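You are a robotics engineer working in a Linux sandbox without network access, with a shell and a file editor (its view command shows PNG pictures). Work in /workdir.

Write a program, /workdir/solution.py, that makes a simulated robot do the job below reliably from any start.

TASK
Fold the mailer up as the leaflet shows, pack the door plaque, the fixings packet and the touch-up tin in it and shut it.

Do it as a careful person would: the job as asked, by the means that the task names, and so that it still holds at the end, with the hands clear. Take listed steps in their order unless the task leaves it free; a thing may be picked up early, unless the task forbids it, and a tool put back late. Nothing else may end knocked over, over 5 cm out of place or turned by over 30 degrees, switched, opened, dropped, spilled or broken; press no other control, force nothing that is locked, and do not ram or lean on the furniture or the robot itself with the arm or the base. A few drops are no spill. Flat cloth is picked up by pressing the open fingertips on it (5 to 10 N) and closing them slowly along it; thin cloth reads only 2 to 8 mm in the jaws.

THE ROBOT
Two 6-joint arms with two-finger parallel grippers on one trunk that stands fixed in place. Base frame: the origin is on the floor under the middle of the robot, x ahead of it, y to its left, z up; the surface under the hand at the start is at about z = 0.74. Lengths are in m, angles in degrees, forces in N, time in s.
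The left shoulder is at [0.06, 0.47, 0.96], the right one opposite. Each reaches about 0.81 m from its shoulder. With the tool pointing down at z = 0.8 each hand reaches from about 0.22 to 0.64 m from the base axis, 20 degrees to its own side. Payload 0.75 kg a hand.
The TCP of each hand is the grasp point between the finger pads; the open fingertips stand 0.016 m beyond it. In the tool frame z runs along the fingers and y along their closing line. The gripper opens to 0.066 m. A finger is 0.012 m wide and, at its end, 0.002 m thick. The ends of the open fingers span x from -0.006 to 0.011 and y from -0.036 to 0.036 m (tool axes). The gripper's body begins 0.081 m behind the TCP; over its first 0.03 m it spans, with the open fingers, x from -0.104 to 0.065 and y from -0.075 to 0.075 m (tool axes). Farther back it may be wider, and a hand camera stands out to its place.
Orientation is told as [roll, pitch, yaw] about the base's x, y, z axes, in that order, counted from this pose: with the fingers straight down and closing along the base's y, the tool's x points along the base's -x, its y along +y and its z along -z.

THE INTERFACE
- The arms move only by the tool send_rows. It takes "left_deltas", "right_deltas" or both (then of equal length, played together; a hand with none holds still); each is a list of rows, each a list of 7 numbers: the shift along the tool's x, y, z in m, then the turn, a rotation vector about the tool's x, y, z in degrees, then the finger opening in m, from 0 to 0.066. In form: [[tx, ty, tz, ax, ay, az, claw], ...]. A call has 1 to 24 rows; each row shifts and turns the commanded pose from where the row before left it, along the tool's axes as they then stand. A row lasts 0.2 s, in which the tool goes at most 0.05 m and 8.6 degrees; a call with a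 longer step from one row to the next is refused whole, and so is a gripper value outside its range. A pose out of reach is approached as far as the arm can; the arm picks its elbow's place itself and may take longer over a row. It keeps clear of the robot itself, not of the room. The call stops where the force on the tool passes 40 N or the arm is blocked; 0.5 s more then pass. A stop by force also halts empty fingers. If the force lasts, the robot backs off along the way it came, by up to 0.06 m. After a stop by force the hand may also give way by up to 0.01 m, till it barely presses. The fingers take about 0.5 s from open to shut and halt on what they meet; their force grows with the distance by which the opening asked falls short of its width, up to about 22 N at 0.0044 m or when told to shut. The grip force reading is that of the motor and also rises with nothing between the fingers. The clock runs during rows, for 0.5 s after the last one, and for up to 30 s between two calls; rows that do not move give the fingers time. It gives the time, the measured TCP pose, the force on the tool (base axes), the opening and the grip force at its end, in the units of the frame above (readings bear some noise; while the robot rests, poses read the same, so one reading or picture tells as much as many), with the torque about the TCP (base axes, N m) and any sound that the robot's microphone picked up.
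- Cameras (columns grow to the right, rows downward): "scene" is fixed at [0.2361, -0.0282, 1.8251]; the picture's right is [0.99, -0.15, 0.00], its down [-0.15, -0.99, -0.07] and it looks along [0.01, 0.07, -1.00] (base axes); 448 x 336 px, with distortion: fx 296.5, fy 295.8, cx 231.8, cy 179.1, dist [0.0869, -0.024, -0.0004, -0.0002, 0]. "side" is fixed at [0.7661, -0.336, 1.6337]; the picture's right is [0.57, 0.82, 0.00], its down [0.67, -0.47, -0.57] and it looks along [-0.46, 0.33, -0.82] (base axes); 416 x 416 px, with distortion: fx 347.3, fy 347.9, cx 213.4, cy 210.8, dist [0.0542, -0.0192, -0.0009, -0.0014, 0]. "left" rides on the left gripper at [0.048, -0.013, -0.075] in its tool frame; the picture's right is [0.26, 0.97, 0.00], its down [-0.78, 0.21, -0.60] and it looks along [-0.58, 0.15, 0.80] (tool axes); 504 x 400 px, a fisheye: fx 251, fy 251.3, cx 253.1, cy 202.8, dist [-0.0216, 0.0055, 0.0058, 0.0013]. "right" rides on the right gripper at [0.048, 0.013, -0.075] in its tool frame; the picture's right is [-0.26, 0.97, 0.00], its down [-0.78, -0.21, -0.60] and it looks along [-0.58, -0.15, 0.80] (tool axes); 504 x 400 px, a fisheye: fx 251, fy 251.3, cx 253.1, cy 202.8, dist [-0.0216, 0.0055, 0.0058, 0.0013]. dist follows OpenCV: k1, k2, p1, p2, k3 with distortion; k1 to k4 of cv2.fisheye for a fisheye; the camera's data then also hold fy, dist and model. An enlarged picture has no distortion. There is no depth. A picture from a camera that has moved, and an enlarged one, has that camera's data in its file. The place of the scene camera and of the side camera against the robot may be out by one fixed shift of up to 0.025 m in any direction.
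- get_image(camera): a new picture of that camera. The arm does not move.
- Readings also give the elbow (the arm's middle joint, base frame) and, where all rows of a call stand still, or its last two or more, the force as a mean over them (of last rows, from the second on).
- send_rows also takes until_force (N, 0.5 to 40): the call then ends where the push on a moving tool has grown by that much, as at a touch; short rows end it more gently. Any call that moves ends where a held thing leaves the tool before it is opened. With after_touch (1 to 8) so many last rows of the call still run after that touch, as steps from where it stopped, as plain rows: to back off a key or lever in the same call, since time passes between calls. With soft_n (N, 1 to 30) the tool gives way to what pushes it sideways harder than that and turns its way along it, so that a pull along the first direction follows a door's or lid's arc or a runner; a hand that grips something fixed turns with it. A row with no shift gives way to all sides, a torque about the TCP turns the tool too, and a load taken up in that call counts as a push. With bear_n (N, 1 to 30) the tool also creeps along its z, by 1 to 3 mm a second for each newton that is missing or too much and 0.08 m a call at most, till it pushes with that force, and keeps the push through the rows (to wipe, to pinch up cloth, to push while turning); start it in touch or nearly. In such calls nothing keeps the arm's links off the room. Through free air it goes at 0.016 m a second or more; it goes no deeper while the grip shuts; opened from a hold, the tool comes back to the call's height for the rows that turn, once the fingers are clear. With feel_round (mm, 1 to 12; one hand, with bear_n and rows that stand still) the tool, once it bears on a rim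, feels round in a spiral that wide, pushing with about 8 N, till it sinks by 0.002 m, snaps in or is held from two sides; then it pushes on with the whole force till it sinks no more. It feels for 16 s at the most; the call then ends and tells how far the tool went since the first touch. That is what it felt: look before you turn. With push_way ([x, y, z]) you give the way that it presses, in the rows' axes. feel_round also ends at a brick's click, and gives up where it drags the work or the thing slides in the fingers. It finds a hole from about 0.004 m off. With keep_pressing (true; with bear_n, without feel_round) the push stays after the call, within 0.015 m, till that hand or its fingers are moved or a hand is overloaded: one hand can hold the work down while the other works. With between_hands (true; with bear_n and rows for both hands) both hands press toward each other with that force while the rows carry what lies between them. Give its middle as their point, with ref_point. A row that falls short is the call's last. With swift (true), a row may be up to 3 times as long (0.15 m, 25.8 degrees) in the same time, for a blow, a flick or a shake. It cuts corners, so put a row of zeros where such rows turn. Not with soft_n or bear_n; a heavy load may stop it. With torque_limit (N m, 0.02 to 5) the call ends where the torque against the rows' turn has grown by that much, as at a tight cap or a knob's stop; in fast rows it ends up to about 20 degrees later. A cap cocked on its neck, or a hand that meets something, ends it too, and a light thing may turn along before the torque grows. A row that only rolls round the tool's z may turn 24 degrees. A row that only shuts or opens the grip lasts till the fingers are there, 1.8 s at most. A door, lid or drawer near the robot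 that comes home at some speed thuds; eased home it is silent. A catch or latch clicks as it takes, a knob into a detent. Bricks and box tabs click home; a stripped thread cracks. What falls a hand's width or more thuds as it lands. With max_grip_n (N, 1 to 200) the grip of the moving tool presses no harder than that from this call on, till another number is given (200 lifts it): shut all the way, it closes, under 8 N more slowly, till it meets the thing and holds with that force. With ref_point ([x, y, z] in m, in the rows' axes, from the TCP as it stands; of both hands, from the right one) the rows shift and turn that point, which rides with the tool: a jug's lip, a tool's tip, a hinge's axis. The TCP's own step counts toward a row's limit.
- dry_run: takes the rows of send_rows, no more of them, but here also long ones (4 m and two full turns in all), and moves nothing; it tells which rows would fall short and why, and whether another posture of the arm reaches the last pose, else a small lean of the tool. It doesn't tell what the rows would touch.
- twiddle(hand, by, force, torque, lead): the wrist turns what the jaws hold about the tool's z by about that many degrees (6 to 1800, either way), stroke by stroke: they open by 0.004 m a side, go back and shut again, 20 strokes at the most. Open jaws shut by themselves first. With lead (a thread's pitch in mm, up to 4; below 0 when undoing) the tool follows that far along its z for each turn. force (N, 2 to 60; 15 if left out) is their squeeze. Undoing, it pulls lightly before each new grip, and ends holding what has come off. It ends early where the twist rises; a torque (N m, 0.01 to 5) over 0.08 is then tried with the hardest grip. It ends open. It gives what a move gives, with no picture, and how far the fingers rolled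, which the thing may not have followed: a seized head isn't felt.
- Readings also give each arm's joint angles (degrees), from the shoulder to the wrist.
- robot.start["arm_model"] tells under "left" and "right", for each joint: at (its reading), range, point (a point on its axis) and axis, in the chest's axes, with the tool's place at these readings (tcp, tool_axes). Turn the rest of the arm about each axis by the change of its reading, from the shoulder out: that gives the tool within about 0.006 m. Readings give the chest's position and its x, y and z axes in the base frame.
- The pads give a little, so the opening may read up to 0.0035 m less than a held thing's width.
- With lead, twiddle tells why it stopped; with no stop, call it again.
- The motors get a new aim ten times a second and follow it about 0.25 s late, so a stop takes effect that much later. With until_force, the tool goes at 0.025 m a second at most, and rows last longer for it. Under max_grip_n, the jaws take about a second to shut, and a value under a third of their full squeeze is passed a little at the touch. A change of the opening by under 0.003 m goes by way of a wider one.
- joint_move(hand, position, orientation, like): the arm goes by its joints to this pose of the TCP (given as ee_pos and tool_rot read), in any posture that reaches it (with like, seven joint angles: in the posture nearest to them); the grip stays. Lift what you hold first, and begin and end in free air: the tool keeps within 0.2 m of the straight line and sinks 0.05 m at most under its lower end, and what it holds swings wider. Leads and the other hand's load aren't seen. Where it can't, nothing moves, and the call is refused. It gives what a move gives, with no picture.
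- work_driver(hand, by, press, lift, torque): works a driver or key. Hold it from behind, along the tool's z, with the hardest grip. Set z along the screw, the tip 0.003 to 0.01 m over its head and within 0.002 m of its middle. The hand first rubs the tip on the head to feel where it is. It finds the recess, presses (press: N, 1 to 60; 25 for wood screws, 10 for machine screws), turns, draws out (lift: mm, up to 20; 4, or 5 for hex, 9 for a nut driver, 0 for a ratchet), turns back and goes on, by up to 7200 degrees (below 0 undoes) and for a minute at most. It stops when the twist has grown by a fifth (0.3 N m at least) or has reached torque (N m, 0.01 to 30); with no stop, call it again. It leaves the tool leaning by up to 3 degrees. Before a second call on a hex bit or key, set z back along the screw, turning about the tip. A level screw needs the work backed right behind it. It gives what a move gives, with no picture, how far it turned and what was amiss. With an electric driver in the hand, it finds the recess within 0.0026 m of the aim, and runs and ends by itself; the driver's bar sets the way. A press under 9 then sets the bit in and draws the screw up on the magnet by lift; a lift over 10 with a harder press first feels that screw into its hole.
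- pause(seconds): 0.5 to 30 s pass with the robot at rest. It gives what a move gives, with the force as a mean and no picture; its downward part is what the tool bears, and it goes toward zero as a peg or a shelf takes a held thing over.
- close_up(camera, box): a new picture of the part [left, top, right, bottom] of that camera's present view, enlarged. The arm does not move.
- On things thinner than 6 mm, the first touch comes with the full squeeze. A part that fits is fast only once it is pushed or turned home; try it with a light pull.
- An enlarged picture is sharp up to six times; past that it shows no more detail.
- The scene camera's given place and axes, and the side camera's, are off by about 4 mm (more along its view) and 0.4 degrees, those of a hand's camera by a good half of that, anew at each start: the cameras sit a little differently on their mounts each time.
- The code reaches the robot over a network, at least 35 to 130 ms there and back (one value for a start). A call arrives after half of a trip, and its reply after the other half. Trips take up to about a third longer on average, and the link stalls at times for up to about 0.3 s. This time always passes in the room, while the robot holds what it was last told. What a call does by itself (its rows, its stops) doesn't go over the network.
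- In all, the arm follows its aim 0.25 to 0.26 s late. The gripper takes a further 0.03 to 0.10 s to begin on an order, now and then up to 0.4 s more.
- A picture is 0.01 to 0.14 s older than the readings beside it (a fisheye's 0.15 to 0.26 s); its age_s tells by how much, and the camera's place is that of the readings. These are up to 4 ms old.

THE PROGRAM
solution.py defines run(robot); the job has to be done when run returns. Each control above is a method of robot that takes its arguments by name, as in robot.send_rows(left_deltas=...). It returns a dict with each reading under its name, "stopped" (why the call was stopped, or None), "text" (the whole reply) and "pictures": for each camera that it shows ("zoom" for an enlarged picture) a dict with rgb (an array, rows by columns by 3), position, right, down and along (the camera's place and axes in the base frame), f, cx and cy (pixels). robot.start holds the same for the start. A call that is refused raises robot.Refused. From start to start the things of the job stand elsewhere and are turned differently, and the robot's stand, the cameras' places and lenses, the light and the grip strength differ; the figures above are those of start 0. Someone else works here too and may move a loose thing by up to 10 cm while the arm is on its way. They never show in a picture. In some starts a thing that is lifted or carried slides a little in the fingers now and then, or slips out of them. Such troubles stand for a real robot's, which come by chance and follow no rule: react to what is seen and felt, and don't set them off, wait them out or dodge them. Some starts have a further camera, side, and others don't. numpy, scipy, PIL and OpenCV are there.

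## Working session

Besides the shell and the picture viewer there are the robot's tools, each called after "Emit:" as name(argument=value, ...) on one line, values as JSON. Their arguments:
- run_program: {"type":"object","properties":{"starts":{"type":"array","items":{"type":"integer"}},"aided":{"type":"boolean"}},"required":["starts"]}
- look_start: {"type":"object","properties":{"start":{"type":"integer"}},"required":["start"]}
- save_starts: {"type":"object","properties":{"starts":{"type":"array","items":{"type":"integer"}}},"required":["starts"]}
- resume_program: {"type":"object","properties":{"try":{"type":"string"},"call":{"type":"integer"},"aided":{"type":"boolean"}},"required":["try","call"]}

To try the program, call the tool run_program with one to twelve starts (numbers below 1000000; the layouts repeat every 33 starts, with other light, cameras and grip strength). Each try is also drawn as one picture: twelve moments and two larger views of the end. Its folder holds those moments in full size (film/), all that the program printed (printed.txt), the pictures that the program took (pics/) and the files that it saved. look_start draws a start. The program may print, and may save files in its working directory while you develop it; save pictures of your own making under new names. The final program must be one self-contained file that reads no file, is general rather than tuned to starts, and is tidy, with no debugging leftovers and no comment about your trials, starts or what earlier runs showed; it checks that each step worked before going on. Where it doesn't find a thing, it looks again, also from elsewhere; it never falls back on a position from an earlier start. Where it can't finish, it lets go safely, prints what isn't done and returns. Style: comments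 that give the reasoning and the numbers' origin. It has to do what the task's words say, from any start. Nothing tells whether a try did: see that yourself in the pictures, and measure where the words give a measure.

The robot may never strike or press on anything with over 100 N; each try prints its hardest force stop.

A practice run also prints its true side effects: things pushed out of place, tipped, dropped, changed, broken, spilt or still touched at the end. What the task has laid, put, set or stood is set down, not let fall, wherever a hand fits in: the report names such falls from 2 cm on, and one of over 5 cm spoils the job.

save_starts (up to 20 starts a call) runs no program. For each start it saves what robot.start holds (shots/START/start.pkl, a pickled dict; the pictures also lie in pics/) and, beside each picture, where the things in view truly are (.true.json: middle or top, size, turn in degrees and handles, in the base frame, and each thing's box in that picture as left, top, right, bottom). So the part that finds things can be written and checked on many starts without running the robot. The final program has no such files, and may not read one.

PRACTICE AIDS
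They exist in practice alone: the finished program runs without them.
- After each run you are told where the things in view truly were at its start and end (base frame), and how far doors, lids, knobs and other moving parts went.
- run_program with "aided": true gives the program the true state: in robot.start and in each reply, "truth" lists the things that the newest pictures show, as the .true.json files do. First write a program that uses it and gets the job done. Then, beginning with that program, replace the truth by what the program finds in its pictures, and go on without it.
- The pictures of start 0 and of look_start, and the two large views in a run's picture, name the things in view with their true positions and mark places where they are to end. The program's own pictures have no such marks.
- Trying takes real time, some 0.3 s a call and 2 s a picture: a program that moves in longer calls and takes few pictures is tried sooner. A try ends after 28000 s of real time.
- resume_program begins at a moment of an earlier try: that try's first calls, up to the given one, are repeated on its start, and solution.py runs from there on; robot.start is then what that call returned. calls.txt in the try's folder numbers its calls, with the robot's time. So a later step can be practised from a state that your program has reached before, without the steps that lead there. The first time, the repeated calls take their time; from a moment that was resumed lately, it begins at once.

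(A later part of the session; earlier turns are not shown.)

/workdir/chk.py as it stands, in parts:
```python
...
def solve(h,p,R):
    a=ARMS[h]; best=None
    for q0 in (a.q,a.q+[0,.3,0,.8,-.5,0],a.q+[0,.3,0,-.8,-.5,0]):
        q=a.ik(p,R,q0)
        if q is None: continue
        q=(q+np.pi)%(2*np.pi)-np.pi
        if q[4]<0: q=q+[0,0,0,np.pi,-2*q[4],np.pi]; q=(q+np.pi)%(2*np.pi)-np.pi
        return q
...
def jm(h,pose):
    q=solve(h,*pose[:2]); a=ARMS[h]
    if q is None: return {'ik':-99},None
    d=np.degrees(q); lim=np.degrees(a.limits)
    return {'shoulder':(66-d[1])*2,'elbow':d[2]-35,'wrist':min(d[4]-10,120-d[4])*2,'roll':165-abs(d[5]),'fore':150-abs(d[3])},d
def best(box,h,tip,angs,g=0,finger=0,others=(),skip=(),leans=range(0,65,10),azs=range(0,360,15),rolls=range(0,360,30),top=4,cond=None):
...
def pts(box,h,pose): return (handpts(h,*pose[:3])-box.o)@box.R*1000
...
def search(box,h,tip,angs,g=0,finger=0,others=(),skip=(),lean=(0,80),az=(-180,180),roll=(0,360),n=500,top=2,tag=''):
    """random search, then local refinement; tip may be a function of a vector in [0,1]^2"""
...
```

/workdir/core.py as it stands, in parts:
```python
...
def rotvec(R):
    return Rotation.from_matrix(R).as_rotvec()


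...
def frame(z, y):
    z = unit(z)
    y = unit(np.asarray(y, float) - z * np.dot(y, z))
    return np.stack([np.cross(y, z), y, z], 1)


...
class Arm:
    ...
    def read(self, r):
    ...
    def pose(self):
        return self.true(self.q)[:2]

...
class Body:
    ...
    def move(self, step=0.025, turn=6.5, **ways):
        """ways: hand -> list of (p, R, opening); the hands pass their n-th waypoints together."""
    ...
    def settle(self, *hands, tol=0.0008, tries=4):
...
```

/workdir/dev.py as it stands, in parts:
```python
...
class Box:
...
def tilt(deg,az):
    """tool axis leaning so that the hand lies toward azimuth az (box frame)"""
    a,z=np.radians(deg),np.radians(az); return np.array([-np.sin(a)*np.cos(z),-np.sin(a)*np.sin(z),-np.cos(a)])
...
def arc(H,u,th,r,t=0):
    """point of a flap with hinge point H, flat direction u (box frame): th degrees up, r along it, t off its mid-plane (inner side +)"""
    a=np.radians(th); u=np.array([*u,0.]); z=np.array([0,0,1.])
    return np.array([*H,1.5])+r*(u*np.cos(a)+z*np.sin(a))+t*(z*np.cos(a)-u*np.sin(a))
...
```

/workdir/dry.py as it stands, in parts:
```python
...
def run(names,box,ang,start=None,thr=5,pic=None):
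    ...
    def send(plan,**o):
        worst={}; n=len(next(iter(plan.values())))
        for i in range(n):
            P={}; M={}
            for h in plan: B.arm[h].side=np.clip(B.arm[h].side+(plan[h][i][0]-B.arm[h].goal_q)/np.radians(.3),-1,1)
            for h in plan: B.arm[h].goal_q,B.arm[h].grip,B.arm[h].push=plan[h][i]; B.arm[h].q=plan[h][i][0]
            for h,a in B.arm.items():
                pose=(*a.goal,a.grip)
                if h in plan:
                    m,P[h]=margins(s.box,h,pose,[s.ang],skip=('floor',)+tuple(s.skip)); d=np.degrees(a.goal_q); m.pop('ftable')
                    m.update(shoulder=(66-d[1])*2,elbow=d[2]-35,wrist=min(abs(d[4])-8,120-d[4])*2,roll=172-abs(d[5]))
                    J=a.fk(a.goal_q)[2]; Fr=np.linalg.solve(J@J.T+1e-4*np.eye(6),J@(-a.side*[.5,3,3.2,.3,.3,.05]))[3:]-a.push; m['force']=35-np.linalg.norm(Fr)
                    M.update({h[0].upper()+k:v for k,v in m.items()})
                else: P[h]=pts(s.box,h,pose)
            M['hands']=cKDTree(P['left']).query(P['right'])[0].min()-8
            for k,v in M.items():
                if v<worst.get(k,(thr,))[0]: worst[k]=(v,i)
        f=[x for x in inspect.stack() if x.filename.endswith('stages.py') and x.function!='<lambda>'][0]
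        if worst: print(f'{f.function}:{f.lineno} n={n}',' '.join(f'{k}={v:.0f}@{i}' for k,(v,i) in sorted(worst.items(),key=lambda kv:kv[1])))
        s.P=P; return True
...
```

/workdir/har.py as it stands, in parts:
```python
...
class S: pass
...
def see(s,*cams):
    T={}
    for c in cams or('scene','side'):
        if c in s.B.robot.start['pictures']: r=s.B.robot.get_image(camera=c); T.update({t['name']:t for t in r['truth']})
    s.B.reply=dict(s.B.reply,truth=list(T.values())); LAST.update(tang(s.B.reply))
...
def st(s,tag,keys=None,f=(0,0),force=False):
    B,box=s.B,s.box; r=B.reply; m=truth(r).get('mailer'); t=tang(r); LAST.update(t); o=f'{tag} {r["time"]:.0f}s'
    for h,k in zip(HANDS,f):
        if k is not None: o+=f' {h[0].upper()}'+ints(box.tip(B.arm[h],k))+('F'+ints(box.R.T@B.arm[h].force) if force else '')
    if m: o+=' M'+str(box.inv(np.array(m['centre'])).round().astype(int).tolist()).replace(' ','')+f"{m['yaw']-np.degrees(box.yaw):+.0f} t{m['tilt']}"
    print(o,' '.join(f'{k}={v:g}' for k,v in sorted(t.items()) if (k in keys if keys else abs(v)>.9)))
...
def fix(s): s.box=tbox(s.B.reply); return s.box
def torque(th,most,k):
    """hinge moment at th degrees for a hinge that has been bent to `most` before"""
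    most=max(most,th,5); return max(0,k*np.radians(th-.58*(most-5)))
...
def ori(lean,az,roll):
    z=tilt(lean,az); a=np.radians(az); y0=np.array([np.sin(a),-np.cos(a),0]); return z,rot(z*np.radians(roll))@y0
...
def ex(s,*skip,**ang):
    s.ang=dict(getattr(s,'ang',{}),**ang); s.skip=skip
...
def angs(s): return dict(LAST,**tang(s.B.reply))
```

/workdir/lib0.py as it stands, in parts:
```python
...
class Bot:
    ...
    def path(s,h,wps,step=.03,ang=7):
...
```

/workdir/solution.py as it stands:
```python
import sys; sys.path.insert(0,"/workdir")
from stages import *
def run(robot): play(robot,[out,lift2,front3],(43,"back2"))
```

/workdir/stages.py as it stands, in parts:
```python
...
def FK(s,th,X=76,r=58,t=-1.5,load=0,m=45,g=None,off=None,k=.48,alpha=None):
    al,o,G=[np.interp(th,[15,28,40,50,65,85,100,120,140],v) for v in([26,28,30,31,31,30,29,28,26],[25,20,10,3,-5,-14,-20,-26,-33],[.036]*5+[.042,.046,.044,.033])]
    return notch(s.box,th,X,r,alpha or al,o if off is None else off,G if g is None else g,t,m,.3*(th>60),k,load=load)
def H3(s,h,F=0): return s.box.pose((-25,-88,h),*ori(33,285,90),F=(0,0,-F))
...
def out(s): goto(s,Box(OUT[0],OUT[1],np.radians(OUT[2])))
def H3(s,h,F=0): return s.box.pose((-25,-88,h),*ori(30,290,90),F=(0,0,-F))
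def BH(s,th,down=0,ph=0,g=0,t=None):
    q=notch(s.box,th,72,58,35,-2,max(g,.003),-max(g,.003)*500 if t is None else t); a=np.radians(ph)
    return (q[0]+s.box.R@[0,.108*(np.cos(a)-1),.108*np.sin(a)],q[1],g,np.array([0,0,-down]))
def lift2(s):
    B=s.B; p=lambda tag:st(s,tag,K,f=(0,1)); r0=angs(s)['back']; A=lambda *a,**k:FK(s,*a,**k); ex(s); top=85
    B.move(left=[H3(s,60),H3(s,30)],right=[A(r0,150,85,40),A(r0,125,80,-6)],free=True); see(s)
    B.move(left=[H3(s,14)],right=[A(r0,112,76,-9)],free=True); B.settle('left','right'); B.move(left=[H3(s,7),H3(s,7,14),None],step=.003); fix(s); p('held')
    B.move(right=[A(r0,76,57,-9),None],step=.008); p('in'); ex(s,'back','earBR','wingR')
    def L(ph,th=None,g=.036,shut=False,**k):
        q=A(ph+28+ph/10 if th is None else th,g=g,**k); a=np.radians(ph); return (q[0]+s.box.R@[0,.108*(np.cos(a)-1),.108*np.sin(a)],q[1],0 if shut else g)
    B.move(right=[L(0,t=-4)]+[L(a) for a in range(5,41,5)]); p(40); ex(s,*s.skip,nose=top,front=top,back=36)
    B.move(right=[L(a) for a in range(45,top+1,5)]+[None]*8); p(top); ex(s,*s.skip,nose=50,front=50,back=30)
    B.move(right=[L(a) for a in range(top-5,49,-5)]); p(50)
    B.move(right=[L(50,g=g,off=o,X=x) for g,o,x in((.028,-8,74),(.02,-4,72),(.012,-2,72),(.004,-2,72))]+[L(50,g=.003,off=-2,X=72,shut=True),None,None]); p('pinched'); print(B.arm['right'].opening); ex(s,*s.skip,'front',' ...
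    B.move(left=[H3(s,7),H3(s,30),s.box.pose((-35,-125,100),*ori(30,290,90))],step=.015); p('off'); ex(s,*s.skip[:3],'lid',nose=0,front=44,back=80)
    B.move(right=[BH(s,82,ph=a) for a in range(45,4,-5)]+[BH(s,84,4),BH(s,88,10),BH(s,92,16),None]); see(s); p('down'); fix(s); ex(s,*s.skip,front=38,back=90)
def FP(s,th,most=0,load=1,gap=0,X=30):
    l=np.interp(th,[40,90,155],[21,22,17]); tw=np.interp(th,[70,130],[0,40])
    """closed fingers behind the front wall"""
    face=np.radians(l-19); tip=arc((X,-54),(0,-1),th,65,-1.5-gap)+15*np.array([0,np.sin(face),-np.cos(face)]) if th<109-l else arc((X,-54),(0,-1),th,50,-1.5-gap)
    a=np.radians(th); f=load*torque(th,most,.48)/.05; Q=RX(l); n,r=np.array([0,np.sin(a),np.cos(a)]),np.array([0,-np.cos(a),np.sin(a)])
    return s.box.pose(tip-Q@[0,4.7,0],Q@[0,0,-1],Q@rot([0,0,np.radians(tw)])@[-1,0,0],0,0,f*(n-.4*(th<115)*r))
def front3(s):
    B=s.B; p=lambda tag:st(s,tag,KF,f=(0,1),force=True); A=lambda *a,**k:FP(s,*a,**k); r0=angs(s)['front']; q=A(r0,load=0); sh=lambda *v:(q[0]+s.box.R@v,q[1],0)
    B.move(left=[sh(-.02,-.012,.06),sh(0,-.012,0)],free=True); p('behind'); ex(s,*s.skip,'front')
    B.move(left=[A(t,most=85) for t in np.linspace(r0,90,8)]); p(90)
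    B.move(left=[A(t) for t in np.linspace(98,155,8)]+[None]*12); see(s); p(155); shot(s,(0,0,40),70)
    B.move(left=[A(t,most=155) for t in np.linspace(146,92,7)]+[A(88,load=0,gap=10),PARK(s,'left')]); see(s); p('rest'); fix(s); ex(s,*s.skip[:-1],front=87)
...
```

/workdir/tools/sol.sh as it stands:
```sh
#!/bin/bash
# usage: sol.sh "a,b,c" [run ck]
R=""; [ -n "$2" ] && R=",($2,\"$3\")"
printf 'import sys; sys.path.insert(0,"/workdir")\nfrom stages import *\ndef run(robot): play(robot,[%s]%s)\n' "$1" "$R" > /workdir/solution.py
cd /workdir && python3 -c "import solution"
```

```bash
cd /workdir; python3 - <<'E'
import re
src=open('stages.py').read()
src=re.sub(r'(?ms)^def lift2\(.*?(?=^\S)','''def lift2(s):
    B=s.B; p=lambda tag:st(s,tag,K,f=(0,1),force=True); r0=angs(s)['back']; A=lambda *a,**k:FK(s,*a,**k); ex(s); top=55
    B.move(left=[H3(s,60),H3(s,30)],right=[A(r0,150,85,40),A(r0,125,80,-6)],free=True); see(s)
    B.move(left=[H3(s,14)],right=[A(r0,112,76,-9)],free=True); B.settle('left','right'); B.move(left=[H3(s,7),H3(s,7,14),None],step=.003); fix(s); p('held')
    B.move(right=[A(r0,76,57,-9),None],step=.008); p('in'); ex(s,'back','earBR','wingR')
    def L(ph,th=None,g=.036,shut=False,**k):
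        q=A(ph+28+ph/10 if th is None else th,g=g,**k); a=np.radians(ph); return (q[0]+s.box.R@[0,.108*(np.cos(a)-1),.108*np.sin(a)],q[1],0 if shut else g)
    B.move(right=[L(0,t=-4)]+[L(a) for a in range(5,31,5)]); p(30); ex(s,*s.skip,'lid',nose=top,front=top,back=36)
    B.move(right=[L(a,off=max(-5,10-a/3)) for a in range(35,top+1,5)]); p(top)
    B.move(right=[L(top,g=g,off=o,X=x,alpha=a) for g,o,x,a in((.028,-4,74,31),(.02,-3,72,32),(.012,-2,72,34),(.004,-2,72,35))]+[BH(s,88,ph=top),None,None]); p('pinched'); print(B.arm['right'].opening); ex(s,*s.skip,'front','floor')
    B.move(left=[H3(s,7),H3(s,30),s.box.pose((-70,-100,100),*ori(*H3O))],step=.015); p('off'); ex(s,*s.skip[:4],nose=0,front=30,back=80)
    b=s.box; to=Box(WORK[0],WORK[1],np.radians(WORK[2])); W=[]
    for t in np.linspace(0,1,11)[1:]:
        s.box=Box(*(b.o+(to.o-b.o)*t)[:2],b.yaw+(to.yaw-b.yaw)*t); W.append(BH(s,84,ph=top-(top-5)*t))
    B.move(right=W+[BH(s,85,4),BH(s,88,10),BH(s,92,16),None]); see(s); p('down'); fix(s); ex(s,*s.skip,front=28,back=90)
''',src)
src=src.replace("def H3(s,h,F=0): return s.box.pose((-25,-88,h),*ori(30,290,90),F=(0,0,-F))","H3O=[15,230,150]; WORK=[.40,.01,-92]; FPX=[0]\ndef H3(s,h,F=0): return s.box.pose((-25,-88,h),*ori(*H3O),F=(0,0,-F))")
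src=src.replace("def FP(s,th,most=0,load=1,gap=0,X=30):\n    l=np.interp(th,[40,90,155],[21,22,17]); tw=np.interp(th,[70,130],[0,40])\n","def FP(s,th,most=0,load=1,gap=0):\n    X=FPX[0]; l=np.interp(th,[28,90,155],[17,22,17]); tw=np.interp(th,[70,130],[0,40])\n")
open('stages.py','w').write(src)
E
cat > /tmp/t.py <<'E'
import sys; sys.path.insert(0,'/workdir')
from dry import *
for x,y,yaw in((.35,-.01,-100),(.37,-.01,-100)):
  b=Box(x,y,np.radians(yaw)); s=har.S(); s.box=b
  O=[pts(b,'right',stages.BH(s,88,ph=55))]
  search(b,'left',(-25,-88,4),[dict(nose=55,front=55,back=36,lid=9)],others=O,skip=('front','earFL','earFR'),lean=(0,35),n=300,top=2,tag=str(x))
E
python3 /tmp/t.py
```

```text
0.35 left [-25, -88, 4] ori(28, 164, 23): back=10 stand=11 floor=11 wingL=12 [54, 38, 101, 45, 36, -121]
0.35 left [-25, -88, 4] ori(19, 156, 17): stand=10 wingL=10 lid=10 back=12 [58, 39, 94, 26, 42, -103]
0.37 left [-25, -88, 4] ori(27, 174, 26): floor=16 stand=16 back=17 outerL=24 [54, 38, 101, 43, 32, -114]
0.37 left [-25, -88, 4] ori(30, 176, 28): stand=15 floor=16 back=19 outerL=23 [53, 37, 103, 51, 30, -121]
```

```bash
cd /workdir; sed -i 's/H3O=\[15,230,150\]/H3O=[25,174,24]/; s/^OUT=.*/OUT=[.37,-.01,-100]/' stages.py; cat > /tmp/d7.py <<'E'
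import sys; sys.path.insert(0,'/workdir')
from dry import *
for w in eval(sys.argv[2]):
    print('--',w); stages.WORK[:]=w[:3]; stages.FPX[0]=w[3]; b=stages.OUT
    try: run(sys.argv[1],Box(b[0],b[1],np.radians(b[2])),dict(back=21,lid=9),lambda s:dict(left=s.box.pose((-110,0,90),tilt(15,180),[-1,0,0]),right=s.box.pose((110,0,90),tilt(15,0),[-1,0,0])))
    except Trouble as e: print(e)
E
python3 /tmp/d7.py lift2,front3,earFL,earBL,hookL,rollL,palmL "[(.40,.01,-92,0)]" | grep -v '^0'; python3 /tmp/d7.py lift2,front3 "[(.41,.03,-92,0),(.41,.03,-80,0)]" | grep -v '^0'
```

```text
-- (0.4, 0.01, -92, 0)
lift2:173 n=1 RwingR=5@0
lift2:174 n=7 RwingR=0@1 RearBR=0@4 Rtable=1@5
front3:193 n=23 Lstand=-25@22
front3:194 n=8 Lstand=-15@0 Lforce=3@7
front3:195 n=20 Lforce=-3@7 Ltuck=0@6
front3:196 n=23 Ltuck=0@0 Lwrist=3@16
ear:68 n=6 Lfront=0@1 LwingL=4@1
ear:70 n=10 Lfront=0@0 LwingL=3@1
ear:67 n=6 LwingL=0@5
ear:68 n=6 LwingL=0@0 Lback=1@2
ear:70 n=10 LwingL=0@0 Lback=1@0
roll:212 n=8 Ltuck=0@6 LwingL=2@6
roll:213 n=11 Ltuck=0@0 LwingL=0@0 Lfront=3@3 Lforce=4@3
palm:218 n=11 Ltuck=0@0 Lfront=0@8 LwingL=3@0
palm:220 n=4 Lfront=1@0 LwingL=2@1
palm:220 n=5 Lfront=1@0 LwingL=2@2 Lforce=4@2
palm:220 n=4 Lforce=1@1 Lfront=1@0 LwingL=2@0
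palm:220 n=4 Lforce=-3@1 Lfront=1@0 LwingL=2@0
palm:220 n=3 Lforce=-5@0 Lfront=1@0 LwingL=2@0
palm:220 n=3 Lforce=-8@0 Lfront=1@0 LwingL=2@0
-- (0.41, 0.03, -92, 0)
lift2:173 n=1 RwingR=5@0
lift2:174 n=7 RwingR=0@1 RearBR=0@4 Rtable=1@5
front3:193 n=23 Lstand=-17@22
front3:194 n=8 Lstand=-7@0 Lforce=4@7
front3:195 n=20 Lforce=-2@7 Ltuck=0@6
front3:196 n=23 Ltuck=0@0 Lwrist=2@15
-- (0.41, 0.03, -80, 0)
lift2:173 n=1 RwingR=5@0
lift2:174 n=7 RwingR=0@1 RearBR=0@4 Rtable=1@5
lift2:184 n=17 Rforce=-1@9
front3:193 n=25 Lstand=-15@24
front3:194 n=8 Lstand=-6@0
front3:195 n=20 Lforce=-2@7 Ltuck=0@6
front3:196 n=23 Lwrist=-8@17 Ltuck=0@0 Lforce=5@0
```

```bash
cd /workdir; python3 - <<'E'
src=open('chk.py').read()
src=src.replace("    return {'shoulder':(66-d[1])*2,","    J=a.fk(q)[2]; M=np.linalg.solve(J@J.T+1e-4*np.eye(6),J)[3:]; fr=max(np.linalg.norm(M@[0,3,e*3.2,0,0,0]) for e in(1,-1))\n    return {'force':(30-fr)*1.5,'shoulder':(66-d[1])*2,")
open('chk.py','w').write(src)
E
cat > /tmp/t.py <<'E'
import sys; sys.path.insert(0,'/workdir')
from dry import *
for x,y,yaw in((.43,.03,-92),):
  b=Box(x,y,np.radians(yaw)); s=har.S(); s.box=b
  O=[pts(b,'right',stages.BH(s,90))]
  for th in(90,125,155):
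    search(b,'left',arc((10,-54),(0,-1),th,50,-5),[dict(front=th,back=90,lid=9)],others=O,skip=(),lean=(0,50),n=300,top=2,tag=str(th))
  for th in(30,45,60):
    search(b,'left',arc((10,-54),(0,-1),th,60,-6),[dict(front=th,back=90,lid=9)],others=O,skip=(),lean=(0,65),n=400,top=2,tag=str(th))
E
python3 /tmp/t.py
```

```text
90 left [10, -59, 52] ori(50, -131, 217): force=13 fore=14 front=14 wrist=20 [60, 34, 112, -136, 20, -67]
90 left [10, -59, 52] ori(50, -131, 360): force=13 fore=14 front=16 roll=16 [60, 33, 112, -136, 19, 149]
125 left [10, -29, 45] ori(50, -130, 161): force=12 fore=12 wrist=16 table=20 [58, 36, 108, -138, 18, -12]
125 left [10, -29, 45] ori(50, -130, 132): force=12 fore=13 stand=15 wrist=16 [58, 36, 108, -137, 18, 17]
155 left [10, -11, 27] ori(50, -129, 110): force=11 fore=12 wrist=16 table=19 [56, 40, 104, -138, 18, 40]
155 left [10, -11, 27] ori(50, -129, 106): force=11 fore=12 wrist=16 table=19 [56, 40, 104, -138, 18, 43]
30 left [10, -109, 26] ori(33, -128, 287): force=12 wrist=12 stand=14 front=15 [65, 33, 106, -53, 16, 146]
30 left [10, -109, 26] ori(31, -131, 276): force=12 wrist=12 stand=13 front=16 [64, 33, 106, -40, 16, 141]
45 left [10, -101, 40] ori(35, -127, 294): force=12 wrist=12 stand=17 front=17 [64, 32, 107, -61, 16, 147]
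45 left [10, -101, 40] ori(32, -130, 269): force=12 wrist=12 stand=13 roll=15 [63, 32, 106, -42, 16, 150]
60 left [10, -89, 50] ori(47, -132, 352): force=13 wrist=14 stand=16 roll=16 [63, 31, 114, -126, 17, 149]
60 left [10, -89, 50] ori(35, -163, 55): force=12 wrist=12 front=13 earFL=28 [53, 31, 106, 49, 16, -121]
```

```bash
cd /workdir; python3 - <<'E'
import re
src=open('stages.py').read()
src=re.sub(r'(?ms)^def FP\(.*?(?=^\S)','''FPO=[30,-115,285]
def FP(s,th,most=0,load=1,gap=0):
    """closed fingers behind the front wall"""
    rr=np.interp(th,[30,90],[57,50]); tip=arc((FPX[0],-54),(0,-1),th,rr,-4-gap)
    a=np.radians(th); f=load*torque(th,most,.48)/rr*1000; n,r=np.array([0,np.sin(a),np.cos(a)]),np.array([0,-np.cos(a),np.sin(a)])
    return s.box.pose(tip,*ori(*FPO),0,0,f*(n-.4*(th<115)*r))
''',src)
src=src.replace("sh(-.02,-.012,.06),sh(0,-.012,0)]","sh(-.02,-.018,.06),sh(0,-.016,-.004)]")
open('stages.py','w').write(src)
src=open('/tmp/d7.py').read().replace("b=stages.OUT","b=stages.OUT; stages.FPO[:]=w[4:] or stages.FPO"); open('/tmp/d7.py','w').write(src)
E
python3 /tmp/d7.py lift2,front3 "[(.43,.03,-92,20),(.43,.04,-92,20,30,-110,260),(.43,.04,-92,20,28,-175,40),(.44,.05,-92,20,48,-105,270),(.44,.05,-92,20,55,-135,270)]" | grep -v '^0\|lift2:17[34]'
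```

```text
-- (0.43, 0.03, -92, 20)
front3:193 n=30 Lstand=-14@29 Lwrist=-7@15
front3:194 n=8 Lstand=2@0 Lforce=5@7
front3:195 n=20 Lforce=1@7
the left hand cannot reach [0.37 0.1  0.83] [  50.   22.  119. -165.    1.  210.]
-- (0.43, 0.04, -92, 20, 30, -110, 260)
lift2:184 n=17 Rforce=5@9
the left hand cannot reach [0.3  0.05 0.84] [  69.   26.  103.  -33.   39. -177.]
-- (0.43, 0.04, -92, 20, 28, -175, 40)
lift2:184 n=17 Rforce=5@9
front3:194 n=8 Lforce=4@7
front3:195 n=20 Lforce=-0@6 Ltuck=2@4
front3:196 n=17 Ltuck=3@1
-- (0.44, 0.05, -92, 20, 48, -105, 270)
lift2:184 n=17 Rforce=3@9
front3:193 n=30 Lstand=-31@28
front3:194 n=8 Lstand=-15@0
front3:195 n=20 Lforce=4@7
the left hand cannot reach [0.38 0.12 0.83] [  47.   24.  131. -182.   30. -128.]
-- (0.44, 0.05, -92, 20, 55, -135, 270)
lift2:184 n=17 Rforce=3@9
the left hand cannot reach [0.3  0.07 0.84] [  59.   22.  131.  180.   31. -107.]
```

```bash
cd /workdir; python3 - <<'E'
import re
src=open('stages.py').read()
src=re.sub(r'(?ms)^def FP\(.*?(?=^\S)','''def mix(a,b,t):
    A,B_=frame(*ori(*a)),frame(*ori(*b)); R=A@rot(rotvec(A.T@B_)*np.clip(t,0,1)); return R[:,2],R[:,1]
def FP(s,th,most=0,load=1,gap=0):
    """closed fingers behind the front wall"""
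    t=np.clip((max(th,most)-50)/60,0,1); face=np.radians(-2-20*t); H=(FPX[0],-54)
    tip=arc(H,(0,-1),th,65,-1.5)+[0,15*np.sin(face)-4-gap,-15*np.cos(face)] if th<90-np.degrees(face) else arc(H,(0,-1),th,50,-5)
    a=np.radians(th); f=load*torque(th,max(most,ang0),.48)/.055; n,r=np.array([0,np.sin(a),np.cos(a)]),np.array([0,-np.cos(a),np.sin(a)])
    return s.box.pose(tip,*mix((17,-95,-10),(27,178,20),t),0,0,f*(n-np.interp(th,[40,70,100,120],[0,.4,.4,0])*r))
ang0=55
''',src)
src=src.replace("A(t,most=85) for t in np.linspace(r0,90,8)","A(t) for t in np.linspace(r0,90,10)")
src=src.replace("WORK=[.40,.01,-92]; FPX=[0]","WORK=[.435,.03,-92]; FPX=[20]")
open('stages.py','w').write(src)
E
python3 /tmp/d7.py lift2,front3,earFL,earBL,hookL,rollL,palmL "[(.435,.03,-92,20)]" | grep -v '^0\|lift2:17[34]\|^ear'; tools/sol.sh out,lift2,front3 43 back2
```

```text
-- (0.435, 0.03, -92, 20)
lift2:184 n=17 Rforce=5@9
front3:197 n=24 Lstand=0@23
front3:199 n=25 Lforce=-2@12 Ltuck=0@9
front3:200 n=23 Ltuck=0@0
hook:205 n=21 Rforce=1@17
hook:207 n=10 Rforce=4@2
roll:216 n=8 Ltuck=0@6 LwingL=2@6
roll:217 n=11 Ltuck=0@0 LwingL=0@0 Lfront=3@3 Lforce=3@3
palm:222 n=11 Ltuck=0@0 Lfront=0@8 LwingL=3@0
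palm:224 n=4 Lfront=1@0 LwingL=2@1
palm:224 n=5 Lfront=1@0 LwingL=2@2 Lforce=4@2
palm:224 n=4 Lforce=1@1 Lfront=1@0 LwingL=2@0
palm:224 n=4 Lforce=-3@1 Lfront=1@0 LwingL=2@0
palm:224 n=3 Lforce=-5@0 Lfront=1@0 LwingL=2@0
palm:224 n=3 Lforce=-8@0 Lfront=1@0 LwingL=2@0
```

```bash
cd /workdir; sed -i "s/skip=('floor',)+tuple(s.skip));/skip=('floor',)+tuple(k for k in s.skip if h=='right' or k not in('back','lid','earBR','wingR') or len(s.skip)<4));/" dry.py; cat > /tmp/t.py <<'E'
import sys; sys.path.insert(0,'/workdir')
from dry import *
b=Box(.435,.03,np.radians(-92)); s=har.S(); s.box=b
O=[pts(b,'right',stages.BH(s,86))]
for az in((-125,-60),(-200,-150)):
  for roll in((-60,60),(60,130),(230,300)):
    search(b,'left',arc((20,-54),(0,-1),155,50,-5),[dict(front=155,back=86,lid=9)],others=O,skip=(),lean=(10,40),az=az,roll=roll,n=120,top=1)
E
python3 /tmp/t.py
```

```text
 left [20, -11, 27] ori(40, -124, -25): force=9 wrist=9 lid=21 tuck=22 [56, 41, 93, -62, 15, 102]
 left [20, -11, 27] ori(40, -124, 129): force=9 wrist=9 front=40 stand=42 [57, 41, 94, -65, 15, -48]
 left [20, -11, 27] ori(40, -124, 286): force=9 wrist=9 roll=13 lid=29 [56, 41, 94, -62, 15, 152]
 left [20, -11, 27] ori(40, -156, 57): force=9 wrist=9 lid=20 front=29 [47, 41, 94, 63, 15, -136]
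 left [20, -11, 27] ori(40, -156, 71): wrist=9 force=9 roll=15 front=28 [47, 41, 94, 64, 15, -150]
 left [20, -11, 27] ori(40, -155, 231): force=9 wrist=9 lid=15 wingL=23 [47, 41, 94, 65, 15, 49]
```

```bash
cd /workdir; sed -i 's/mix((17,-95,-10),(27,178,20),t)/mix((17,-95,-10),(36,-113,-20),t)/; s/t=np.clip((max(th,most)-50)\/60,0,1); face=np.radians(-2-20\*t)/t=np.clip((th-40)\/100,0,1); face=np.radians(-2+12*t)/' stages.py; python3 /tmp/d7.py lift2,front3 "[(.435,.03,-92,20)]" | grep -v '^0\|lift2:17[34]\|^ear'
```

```text
-- (0.435, 0.03, -92, 20)
lift2:184 n=17 Rforce=5@9
front3:197 n=24 Lstand=0@23
front3:199 n=20 Lforce=4@7
```

Emit:
resume_program(try="043_start27", call=24, aided=true)

```text
start 27: the program ran to its end; ended at 107 s after 32 calls; force stops 0; side effects: mailer back is still touched; mailer lid is still touched; mailer right dust is still touched; mailer right back ear is still touched; picture: runs/076_start27/film.png
truly, at the start (base frame, m): mailer middle [0.324, -0.002, 0.741], turned -87.0 degrees; door plaque middle [0.3, 0.336, 0.748], turned 127.0 degrees; mailer inside top [0.328, -0.002, 0.743], turned -87.0 degrees; fixings packet middle [0.381, -0.291, 0.748], turned 132.0 degrees; touch-up tin middle [0.486, -0.314, 0.748], turned -162.0 degrees; mailer left back ear middle [0.403, 0.116, 0.741], turned to 0.0 degrees (shut 90.0, open 0.0); mailer left lid wing middle [0.49, 0.112, 0.741], turned to 0.0 degrees (shut 90.0, open 0.0); mailer left outer wall middle [0.317, 0.124, 0.741], turned to -0.0 degrees (shut 90.0, open 0.0); mailer left wall top middle [0.316, 0.16, 0.741], turned to 0.0 degrees (shut 90.0, open 0.0); mailer back wall middle [0.41, 0.002, 0.741], turned to -0.0 degrees (shut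 90.0, open 0.0); mailer left inner wall middle [0.314, 0.195, 0.741], turned to 0.0 degrees (shut 90.0, open 0.0); mailer lid middle [0.495, 0.006, 0.741], turned to -0.0 degrees (shut 90.0, open 0.0); mailer left front ear middle [0.233, 0.107, 0.741], turned to -0.0 degrees (shut 90.0, open 0.0); mailer tuck flap middle [0.576, 0.011, 0.741], turned to -0.0 degrees (shut 90.0, open 0.0); mailer front wall middle [0.238, -0.006, 0.741], turned to 0.0 degrees (shut 90.0, open 0.0); mailer right back ear middle [0.414, -0.111, 0.741], turned to 0.0 degrees (shut 90.0, open 0.0)
truly, at the end (base frame, m): mailer middle [0.458, 0.035, 0.742], turned -98.0 degrees; door plaque middle [0.3, 0.336, 0.748], turned 127.0 degrees; mailer inside top [0.462, 0.035, 0.743], turned -98.0 degrees; fixings packet middle [0.381, -0.291, 0.748], turned 132.0 degrees; touch-up tin middle [0.486, -0.314, 0.748], turned -162.0 degrees; mailer right back ear middle [0.493, -0.084, 0.772], turned to -3.6 degrees (shut 90.0, open 0.0); mailer right lid wing middle [0.482, -0.075, 0.858], turned to -8.8 degrees (shut 90.0, open 0.0); mailer right outer wall middle [0.441, -0.089, 0.742], turned to 0.6 degrees (shut 90.0, open 0.0); mailer back wall middle [0.507, 0.028, 0.774], turned to 98.2 degrees (shut 90.0, open 0.0); mailer right wall top middle [0.436, -0.125, 0.742], turned to 0.3 degrees (shut 90.0, open 0.0); mailer lid middle [0.494, 0.03, 0.858], turned to 1.9 degrees (shut 90.0, open 0.0); mailer left front ear middle [0.398, 0.159, 0.762], turned to 0.1 degrees (shut 90.0, open 0.0); mailer right inner wall middle [0.431, -0.16, 0.743], turned to -0.2 degrees (shut 90.0, open 0.0); mailer right front ear middle [0.366, -0.066, 0.762], turned to 0.6 degrees (shut 90.0, open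 0.0); mailer left lid wing middle [0.508, 0.135, 0.857], turned to 0.0 degrees (shut 90.0, open 0.0); mailer tuck flap middle [0.48, 0.032, 0.937], turned to -0.0 degrees (shut 90.0, open 0.0)
truly, parts that move: mailer left back ear turns from 90 (shut) to 0 (open) degrees: 0 at the start, 0 to 0.1 on the way, 0.1 at the end; mailer left lid wing turns from 90 (shut) to 0 (open) degrees: 0 at the start, 0 to 0 on the way, 0 at the end; mailer left outer wall turns from 90 (shut) to 0 (open) degrees: -0 at the start, -0 to 2.3 on the way, 0.8 at the end; mailer left wall top turns from 90 (shut) to 0 (open) degrees: 0 at the start, 0 to 1.1 on the way, 1 at the end; mailer back wall turns from 90 (shut) to 0 (open) degrees: -0 at the start, -0 to 101.6 on the way, 98.2 at the end; mailer left inner wall turns from 90 (shut) to 0 (open) degrees: 0 at the start, -0.1 to 0 on the way, -0.1 at the end; mailer lid turns from 90 (shut) to 0 (open) degrees: -0 at the start, -0 to 16.6 on the way, 1.9 at the end; mailer left front ear turns from 90 (shut) to 0 (open) degrees: -0 at the start, -0 to 0.2 on the way, 0.1 at the end
RESUME MISMATCH 0.0015000000000000013
dragged 58s L[-110,-30,3]F[-10,-17,16] R[110,25,3]F[16,-14,19] M[0,-3,1]-2 t0 back=21.6 topL=1.1
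at [0.374, -0.009, 0.74] -100.0
== out call 29
held 74s L[-26,-86,5]F[9,9,22] R[111,129,23]F[-5,9,-9] M[0,0,1]-0 t0 back=21.5 earBR=0.1 front=0 lid=9.4 wingR=1.3
in 76s L[-27,-86,5]F[7,7,22] R[79,115,13]F[10,-6,6] M[-2,1,2]+2 t0 back=21.3 earBR=1.9 front=0 lid=9.4 wingR=0.2
30 78s L[-27,-86,5]F[6,5,23] R[78,72,102]F[-6,12,-11] M[-3,-6,29]+2 t30 back=30.2 earBR=1.4 front=29.6 lid=6.8 wingR=-7
55 80s L[-27,-86,5]F[5,6,21] R[79,16,150]F[-7,11,-8] M[-3,-20,45]+2 t53 back=38 earBR=1.4 front=52.5 lid=7.8 wingR=-2.5
pinched 82s L[-27,-86,5]F[4,4,23] R[74,17,151]F[10,-7,4] M[-3,-21,45]+2 t53 back=34.9 earBR=2.6 front=53.1 lid=2 wingR=-1.9
0.0024
off 85s L[-70,-100,102]F[11,10,-6] R[73,15,150]F[6,-5,3] M[-5,-32,50]+1 t45 back=38.1 earBR=1.2 front=36.4 lid=6.5 wingR=-1.9
down 89s L[-42,-148,103]F[9,8,-6] R[74,57,62]F[-6,13,12] M[-3,-16,1]+1 t0 back=74.8 earBR=1.2 front=26.4 lid=16.6 wingR=1.8
== lift2 call 47
behind 94s L[19,-134,8]F[-13,-5,5] R[79,71,62]F[-4,9,13] M[0,0,2]-0 t0 back=75.2 earFL=0.1 earFR=0.4 front=26.4 lid=16.6
90 97s L[18,-55,51]F[6,-3,3] R[79,71,62]F[-2,8,13] M[0,1,11]-0 t10 back=85.8 earFL=0.1 earFR=0.4 front=83.9 lid=16.6
155 102s L[9,-18,4]F[-11,-14,9] R[81,74,63]F[0,5,13] M[-4,44,4]-10 t3 back=101.6 earFL=0.1 earFR=0.5 front=76.5 lid=2.1 outerL=0.8
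rest 107s L[-174,-40,113]F[-2,-10,0] R[81,74,63]F[1,4,13] M[-2,39,2]-7 t0 back=98.2 earFL=0.1 earFR=0.6 lid=1.9
== front3 call 56
```

```bash
cd /workdir; python3 - <<'E'
import re
src=open('stages.py').read()
src=src.replace("ex(s); top=55","ex(s); top=65").replace("[BH(s,88,ph=top),None,None]","[BH(s,99,ph=top),None,None]")
src=src.replace("""    for t in np.linspace(0,1,11)[1:]:
        s.box=Box(*(b.o+(to.o-b.o)*t)[:2],b.yaw+(to.yaw-b.yaw)*t); W.append(BH(s,84,ph=top-(top-5)*t))
    B.move(right=W+[BH(s,85,4),BH(s,88,10),BH(s,92,16),None]); see(s); p('down'); fix(s); ex(s,*s.skip,front=28,back=90)""",
"""    far=Box(*to.p(0,14,0)[:2],to.yaw)
    for t in np.linspace(0,1,8)[1:]:
        s.box=Box(*(b.o+(far.o-b.o)*t)[:2],b.yaw+(to.yaw-b.yaw)*t); W.append(BH(s,99-12*t,ph=top-(top-42)*t))
    for t in np.linspace(0,1,9)[1:]:
        s.box=Box(*to.p(0,14*(1-t),0)[:2],to.yaw); W.append(BH(s,87+3*t,ph=42-40*t))
    B.move(right=W+[BH(s,91,6),BH(s,92,18),None]); see(s); p('down'); fix(s); ex(s,*s.skip,front=33,back=90)""")
src=re.sub(r'(?ms)^def FP\(.*?(?=^\S)','''def FP(s,th,most=0,load=1,gap=0):
    """closed fingers behind the front wall"""
    t=np.clip((th-40)/100,0,1); face=np.radians(-2+12*t); H=(FPX[0],-54); rr=np.interp(max(th,most),[85,135],[56,46])
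    tip=arc(H,(0,-1),th,65,-1.5)+[0,9*np.sin(face)-4-gap,-9*np.cos(face)] if th<90-np.degrees(face) else arc(H,(0,-1),th,rr,-5-gap)
    a=np.radians(th); f=load*torque(th,max(most,ang0),.48)/rr*1000; n,r=np.array([0,np.sin(a),np.cos(a)]),np.array([0,-np.cos(a),np.sin(a)])
    return s.box.pose(tip,*mix((17,-95,-10),(36,-113,-20),t),0,0,f*(n-(not most)*np.interp(th,[40,70,120,140],[0,.6,.6,0])*r))
''',src)
src=src.replace("ang0=55","ang0=65").replace("FPX=[20]","FPX=[42]").replace("WORK=[.435,.03,-92]","WORK=[.425,.04,-92]")
src=src.replace("for t in np.linspace(r0,90,10)]); p(90)\n    B.move(left=[A(t) for t in np.linspace(98,155,8)]+[None]*12)","for t in np.linspace(r0,90,10)]); p(90)\n    B.move(left=[A(t) for t in np.linspace(96,125,6)]); p(125)\n    B.move(left=[A(t) for t in np.linspace(131,155,5)]+[None]*12)")
open('stages.py','w').write(src)
E
python3 /tmp/d7.py lift2,front3 "[(.425,.04,-92,42)]" | grep -v '^0\|lift2:17[34]\|^ear'; tools/sol.sh lift2,front3 76 out
```

```text
-- (0.425, 0.04, -92, 42)
lift2:180 n=13 Lback=0@0 LwingL=0@5 Llid=0@7
front3:200 n=24 Lstand=-5@23
front3:203 n=17 Lforce=2@4
front3:204 n=22 Lwrist=3@14
```

```bash
cd /workdir; cat > /tmp/t.py <<'E'
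import sys; sys.path.insert(0,'/workdir')
from dry import *
for x,y,yaw in((.372,-.01,-100),):
  b=Box(x,y,np.radians(yaw)); s=har.S(); s.box=b
  O=[pts(b,'right',stages.BH(s,99,ph=65))]
  for az in((150,215),(215,300)):
    search(b,'left',(-25,-90,4),[dict(nose=66,front=66,back=38,lid=9)],others=O,skip=('front','earFL','earFR'),lean=(0,40),az=az,n=250,top=2,tag=str(x))
E
python3 /tmp/t.py
```

```text
0.372 left [-25, -90, 4] ori(31, 187, 38): back=9 stand=10 floor=10 force=12 [55, 36, 107, 59, 22, -129]
0.372 left [-25, -90, 4] ori(22, 189, 40): back=7 stand=7 wingL=10 floor=11 [58, 36, 102, 28, 26, -97]
0.372 left [-25, -90, 4] ori(23, 215, 263): outerL=6 earBL=6 stand=6 force=12 [62, 35, 106, 5, 17, 90]
0.372 left [-25, -90, 4] ori(4, 254, 282): lid=3 earBL=3 stand=3 back=4 [63, 42, 86, -3, 49, 117]
```

```bash
cd /workdir; sed -i 's/H3O=\[25,174,24\]/H3O=[29,186,35]/; s/ex(s); top=65/ex(s); top=60/; s/BH(s,99,ph=top)/BH(s,94,ph=top)/; s/BH(s,99-12\*t/BH(s,94-7*t/; s/pose((-25,-88,h)/pose((-25,-91,h)/; s/WORK=\[.425/WORK=[.43/; s/^ang0=65/ang0=60/' stages.py; python3 /tmp/d7.py lift2,front3 "[(.43,.04,-92,42)]" | grep -v '^0\|lift2:17[34]\|^ear'; tools/sol.sh lift2,front3 76 out
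```

```text
-- (0.43, 0.04, -92, 42)
front3:200 n=23 Lstand=-0@22
front3:203 n=17 Lforce=2@4
front3:204 n=22 Lwrist=4@14
```

Emit:
resume_program(try="076_start27", call=29, aided=true)

```text
start 27: the program ran to its end; ended at 109 s after 29 calls; force stops 1, the hardest at 40 N; side effects: mailer back is still touched; mailer right dust is still touched; picture: runs/077_start27/film.png
truly, at the start (base frame, m): mailer middle [0.324, -0.002, 0.741], turned -87.0 degrees; door plaque middle [0.3, 0.336, 0.748], turned 127.0 degrees; mailer inside top [0.328, -0.002, 0.743], turned -87.0 degrees; fixings packet middle [0.381, -0.291, 0.748], turned 132.0 degrees; touch-up tin middle [0.486, -0.314, 0.748], turned -162.0 degrees; mailer left back ear middle [0.403, 0.116, 0.741], turned to 0.0 degrees (shut 90.0, open 0.0); mailer left lid wing middle [0.49, 0.112, 0.741], turned to 0.0 degrees (shut 90.0, open 0.0); mailer left outer wall middle [0.317, 0.124, 0.741], turned to -0.0 degrees (shut 90.0, open 0.0); mailer left wall top middle [0.316, 0.16, 0.741], turned to 0.0 degrees (shut 90.0, open 0.0); mailer back wall middle [0.41, 0.002, 0.741], turned to -0.0 degrees (shut 90.0, open 0.0); mailer left inner wall middle [0.314, 0.195, 0.741], turned to 0.0 degrees (shut 90.0, open 0.0); mailer lid middle [0.495, 0.006, 0.741], turned to -0.0 degrees (shut 90.0, open 0.0); mailer left front ear middle [0.233, 0.107, 0.741], turned to -0.0 degrees (shut 90.0, open 0.0); mailer tuck flap middle [0.576, 0.011, 0.741], turned to -0.0 degrees (shut 90.0, open 0.0); mailer front wall middle [0.238, -0.006, 0.741], turned to 0.0 degrees (shut 90.0, open 0.0); mailer right back ear middle [0.414, -0.111, 0.741], turned to 0.0 degrees (shut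 90.0, open 0.0)
truly, at the end (base frame, m): mailer middle [0.416, 0.049, 0.741], turned -97.0 degrees; door plaque middle [0.3, 0.336, 0.748], turned 127.0 degrees; mailer inside top [0.42, 0.049, 0.743], turned -97.0 degrees; fixings packet middle [0.381, -0.291, 0.748], turned 132.0 degrees; touch-up tin middle [0.486, -0.314, 0.748], turned -162.0 degrees; mailer right back ear middle [0.47, -0.073, 0.769], turned to -0.5 degrees (shut 90.0, open 0.0); mailer right lid wing middle [0.506, -0.067, 0.849], turned to 24.4 degrees (shut 90.0, open 0.0); mailer back wall middle [0.485, 0.04, 0.771], turned to 63.0 degrees (shut 90.0, open 0.0); mailer right outer wall middle [0.4, -0.076, 0.742], turned to 0.1 degrees (shut 90.0, open 0.0); mailer lid middle [0.528, 0.035, 0.843], turned to -5.8 degrees (shut 90.0, open 0.0); mailer left front ear middle [0.37, 0.17, 0.772], turned to -0.8 degrees (shut 90.0, open 0.0); mailer right wall top middle [0.396, -0.111, 0.742], turned to 0.3 degrees (shut 90.0, open 0.0); mailer left inner wall middle [0.442, 0.245, 0.742], turned to -0.1 degrees (shut 90.0, open 0.0); mailer left wall top middle [0.437, 0.21, 0.742], turned to 0.9 degrees (shut 90.0, open 0.0); mailer right inner wall middle [0.391, -0.146, 0.742], turned to -0.2 degrees (shut 90.0, open 0.0); mailer right front ear middle [0.341, -0.056, 0.772], turned to -0.8 degrees (shut 90.0, open 0.0)
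truly, parts that move: mailer left back ear turns from 90 (shut) to 0 (open) degrees: 0 at the start, 0 to 0.1 on the way, 0.1 at the end; mailer left lid wing turns from 90 (shut) to 0 (open) degrees: 0 at the start, 0 to 0 on the way, 0 at the end; mailer left outer wall turns from 90 (shut) to 0 (open) degrees: -0 at the start, -0 to 1.7 on the way, 0 at the end; mailer left wall top turns from 90 (shut) to 0 (open) degrees: 0 at the start, 0 to 1.1 on the way, 0.9 at the end; mailer back wall turns from 90 (shut) to 0 (open) degrees: -0 at the start, -0 to 63 on the way, 63 at the end; mailer left inner wall turns from 90 (shut) to 0 (open) degrees: 0 at the start, -0.1 to 0 on the way, -0.1 at the end; mailer lid turns from 90 (shut) to 0 (open) degrees: -0 at the start, -19.3 to 9.4 on the way, -5.8 at the end; mailer left front ear turns from 90 (shut) to 0 (open) degrees: -0 at the start, -9 to 2.2 on the way, -0.8 at the end
RESUME MISMATCH 0.0011999999999999789
held 74s L[-27,-92,5]F[-2,-1,25] R[112,126,21]F[-5,11,-10] M[0,0,1]+0 t0 back=21.5 earBR=0.1 front=0 lid=9.4 wingR=1.3
in 76s L[-27,-92,5]F[-2,0,24] R[77,113,14]F[9,-8,7] M[0,0,2]+0 t0 back=22.6 earBR=0.3 front=0 lid=8.9 wingR=2.8
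30 78s L[-27,-92,5]F[-3,-3,25] R[77,70,103]F[-8,12,-11] M[0,-8,29]+0 t30 back=27.7 earBR=1.3 front=29.8 lid=1.2 wingR=-8.7
60 80s L[-27,-92,5]F[-2,-3,24] R[78,0,154]F[-10,10,-9] M[1,-28,49]+0 t61 back=27.9 earBR=1.3 front=60.8 lid=1.5 wingR=-9.3
pinched 82s L[-27,-92,5]F[-2,-2,25] R[78,5,154]F[10,-5,0] M[-1,-29,51]+1 t65 back=17.9 earBR=1.3 front=64.4 lid=-19.3 wingR=25.2
0.0059
off 86s L[-70,-98,102]F[10,10,-6] R[75,4,156]F[3,-2,-2] M[-4,-39,58]-7 t48 back=28.6 earBR=-0.5 front=38.2 lid=-12.1 wingR=16.2
down 90s L[-32,-141,102]F[7,6,-6] R[75,58,49]F[-11,19,19] M[-8,-23,2]-3 t0 back=60 earBR=-0.5 front=32.2 lid=-1.9 wingR=25.7
== lift2 call 47
behind 96s L[40,-130,19]F[-13,-6,4] R[80,86,49]F[-10,13,20] M[0,0,2]-0 t0 back=59.6 earFL=1.3 earFR=0.1 front=32.2 lid=-1.9
90 99s L[38,-55,52]F[4,-2,6] R[80,86,48]F[-8,12,20] M[0,0,3]-0 t2 back=61.4 earFL=1.3 earFR=0.1 front=94 lid=-1.9
125 100s L[34,-28,33]F[7,0,7] R[80,86,48]F[-8,11,21] M[0,0,1]-0 t0 back=59.4 earFL=-0 earFR=-0.2 front=134.3 lid=-1.9 outerL=-0
   >> 102.2 ['stopped in row 6 (left hand): the force on the tool passed its limit at 40 N (the readings are from after the stop); the commanded pose is now the measured one']
155 102s L[40,-19,30]F[8,4,0] R[83,90,49]F[0,2,1] M[2,6,1]-1 t0 back=61.3 earFL=-8.7 earFR=-8.7 front=139.8 lid=-2.6 outerL=0.1
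rest 109s L[-175,-44,110]F[-1,-13,3] R[82,89,50]F[0,2,1] M[-1,9,1]-2 t0 back=63 earFL=-0.8 earFR=-0.8 lid=-5.8
== front3 call 58
```

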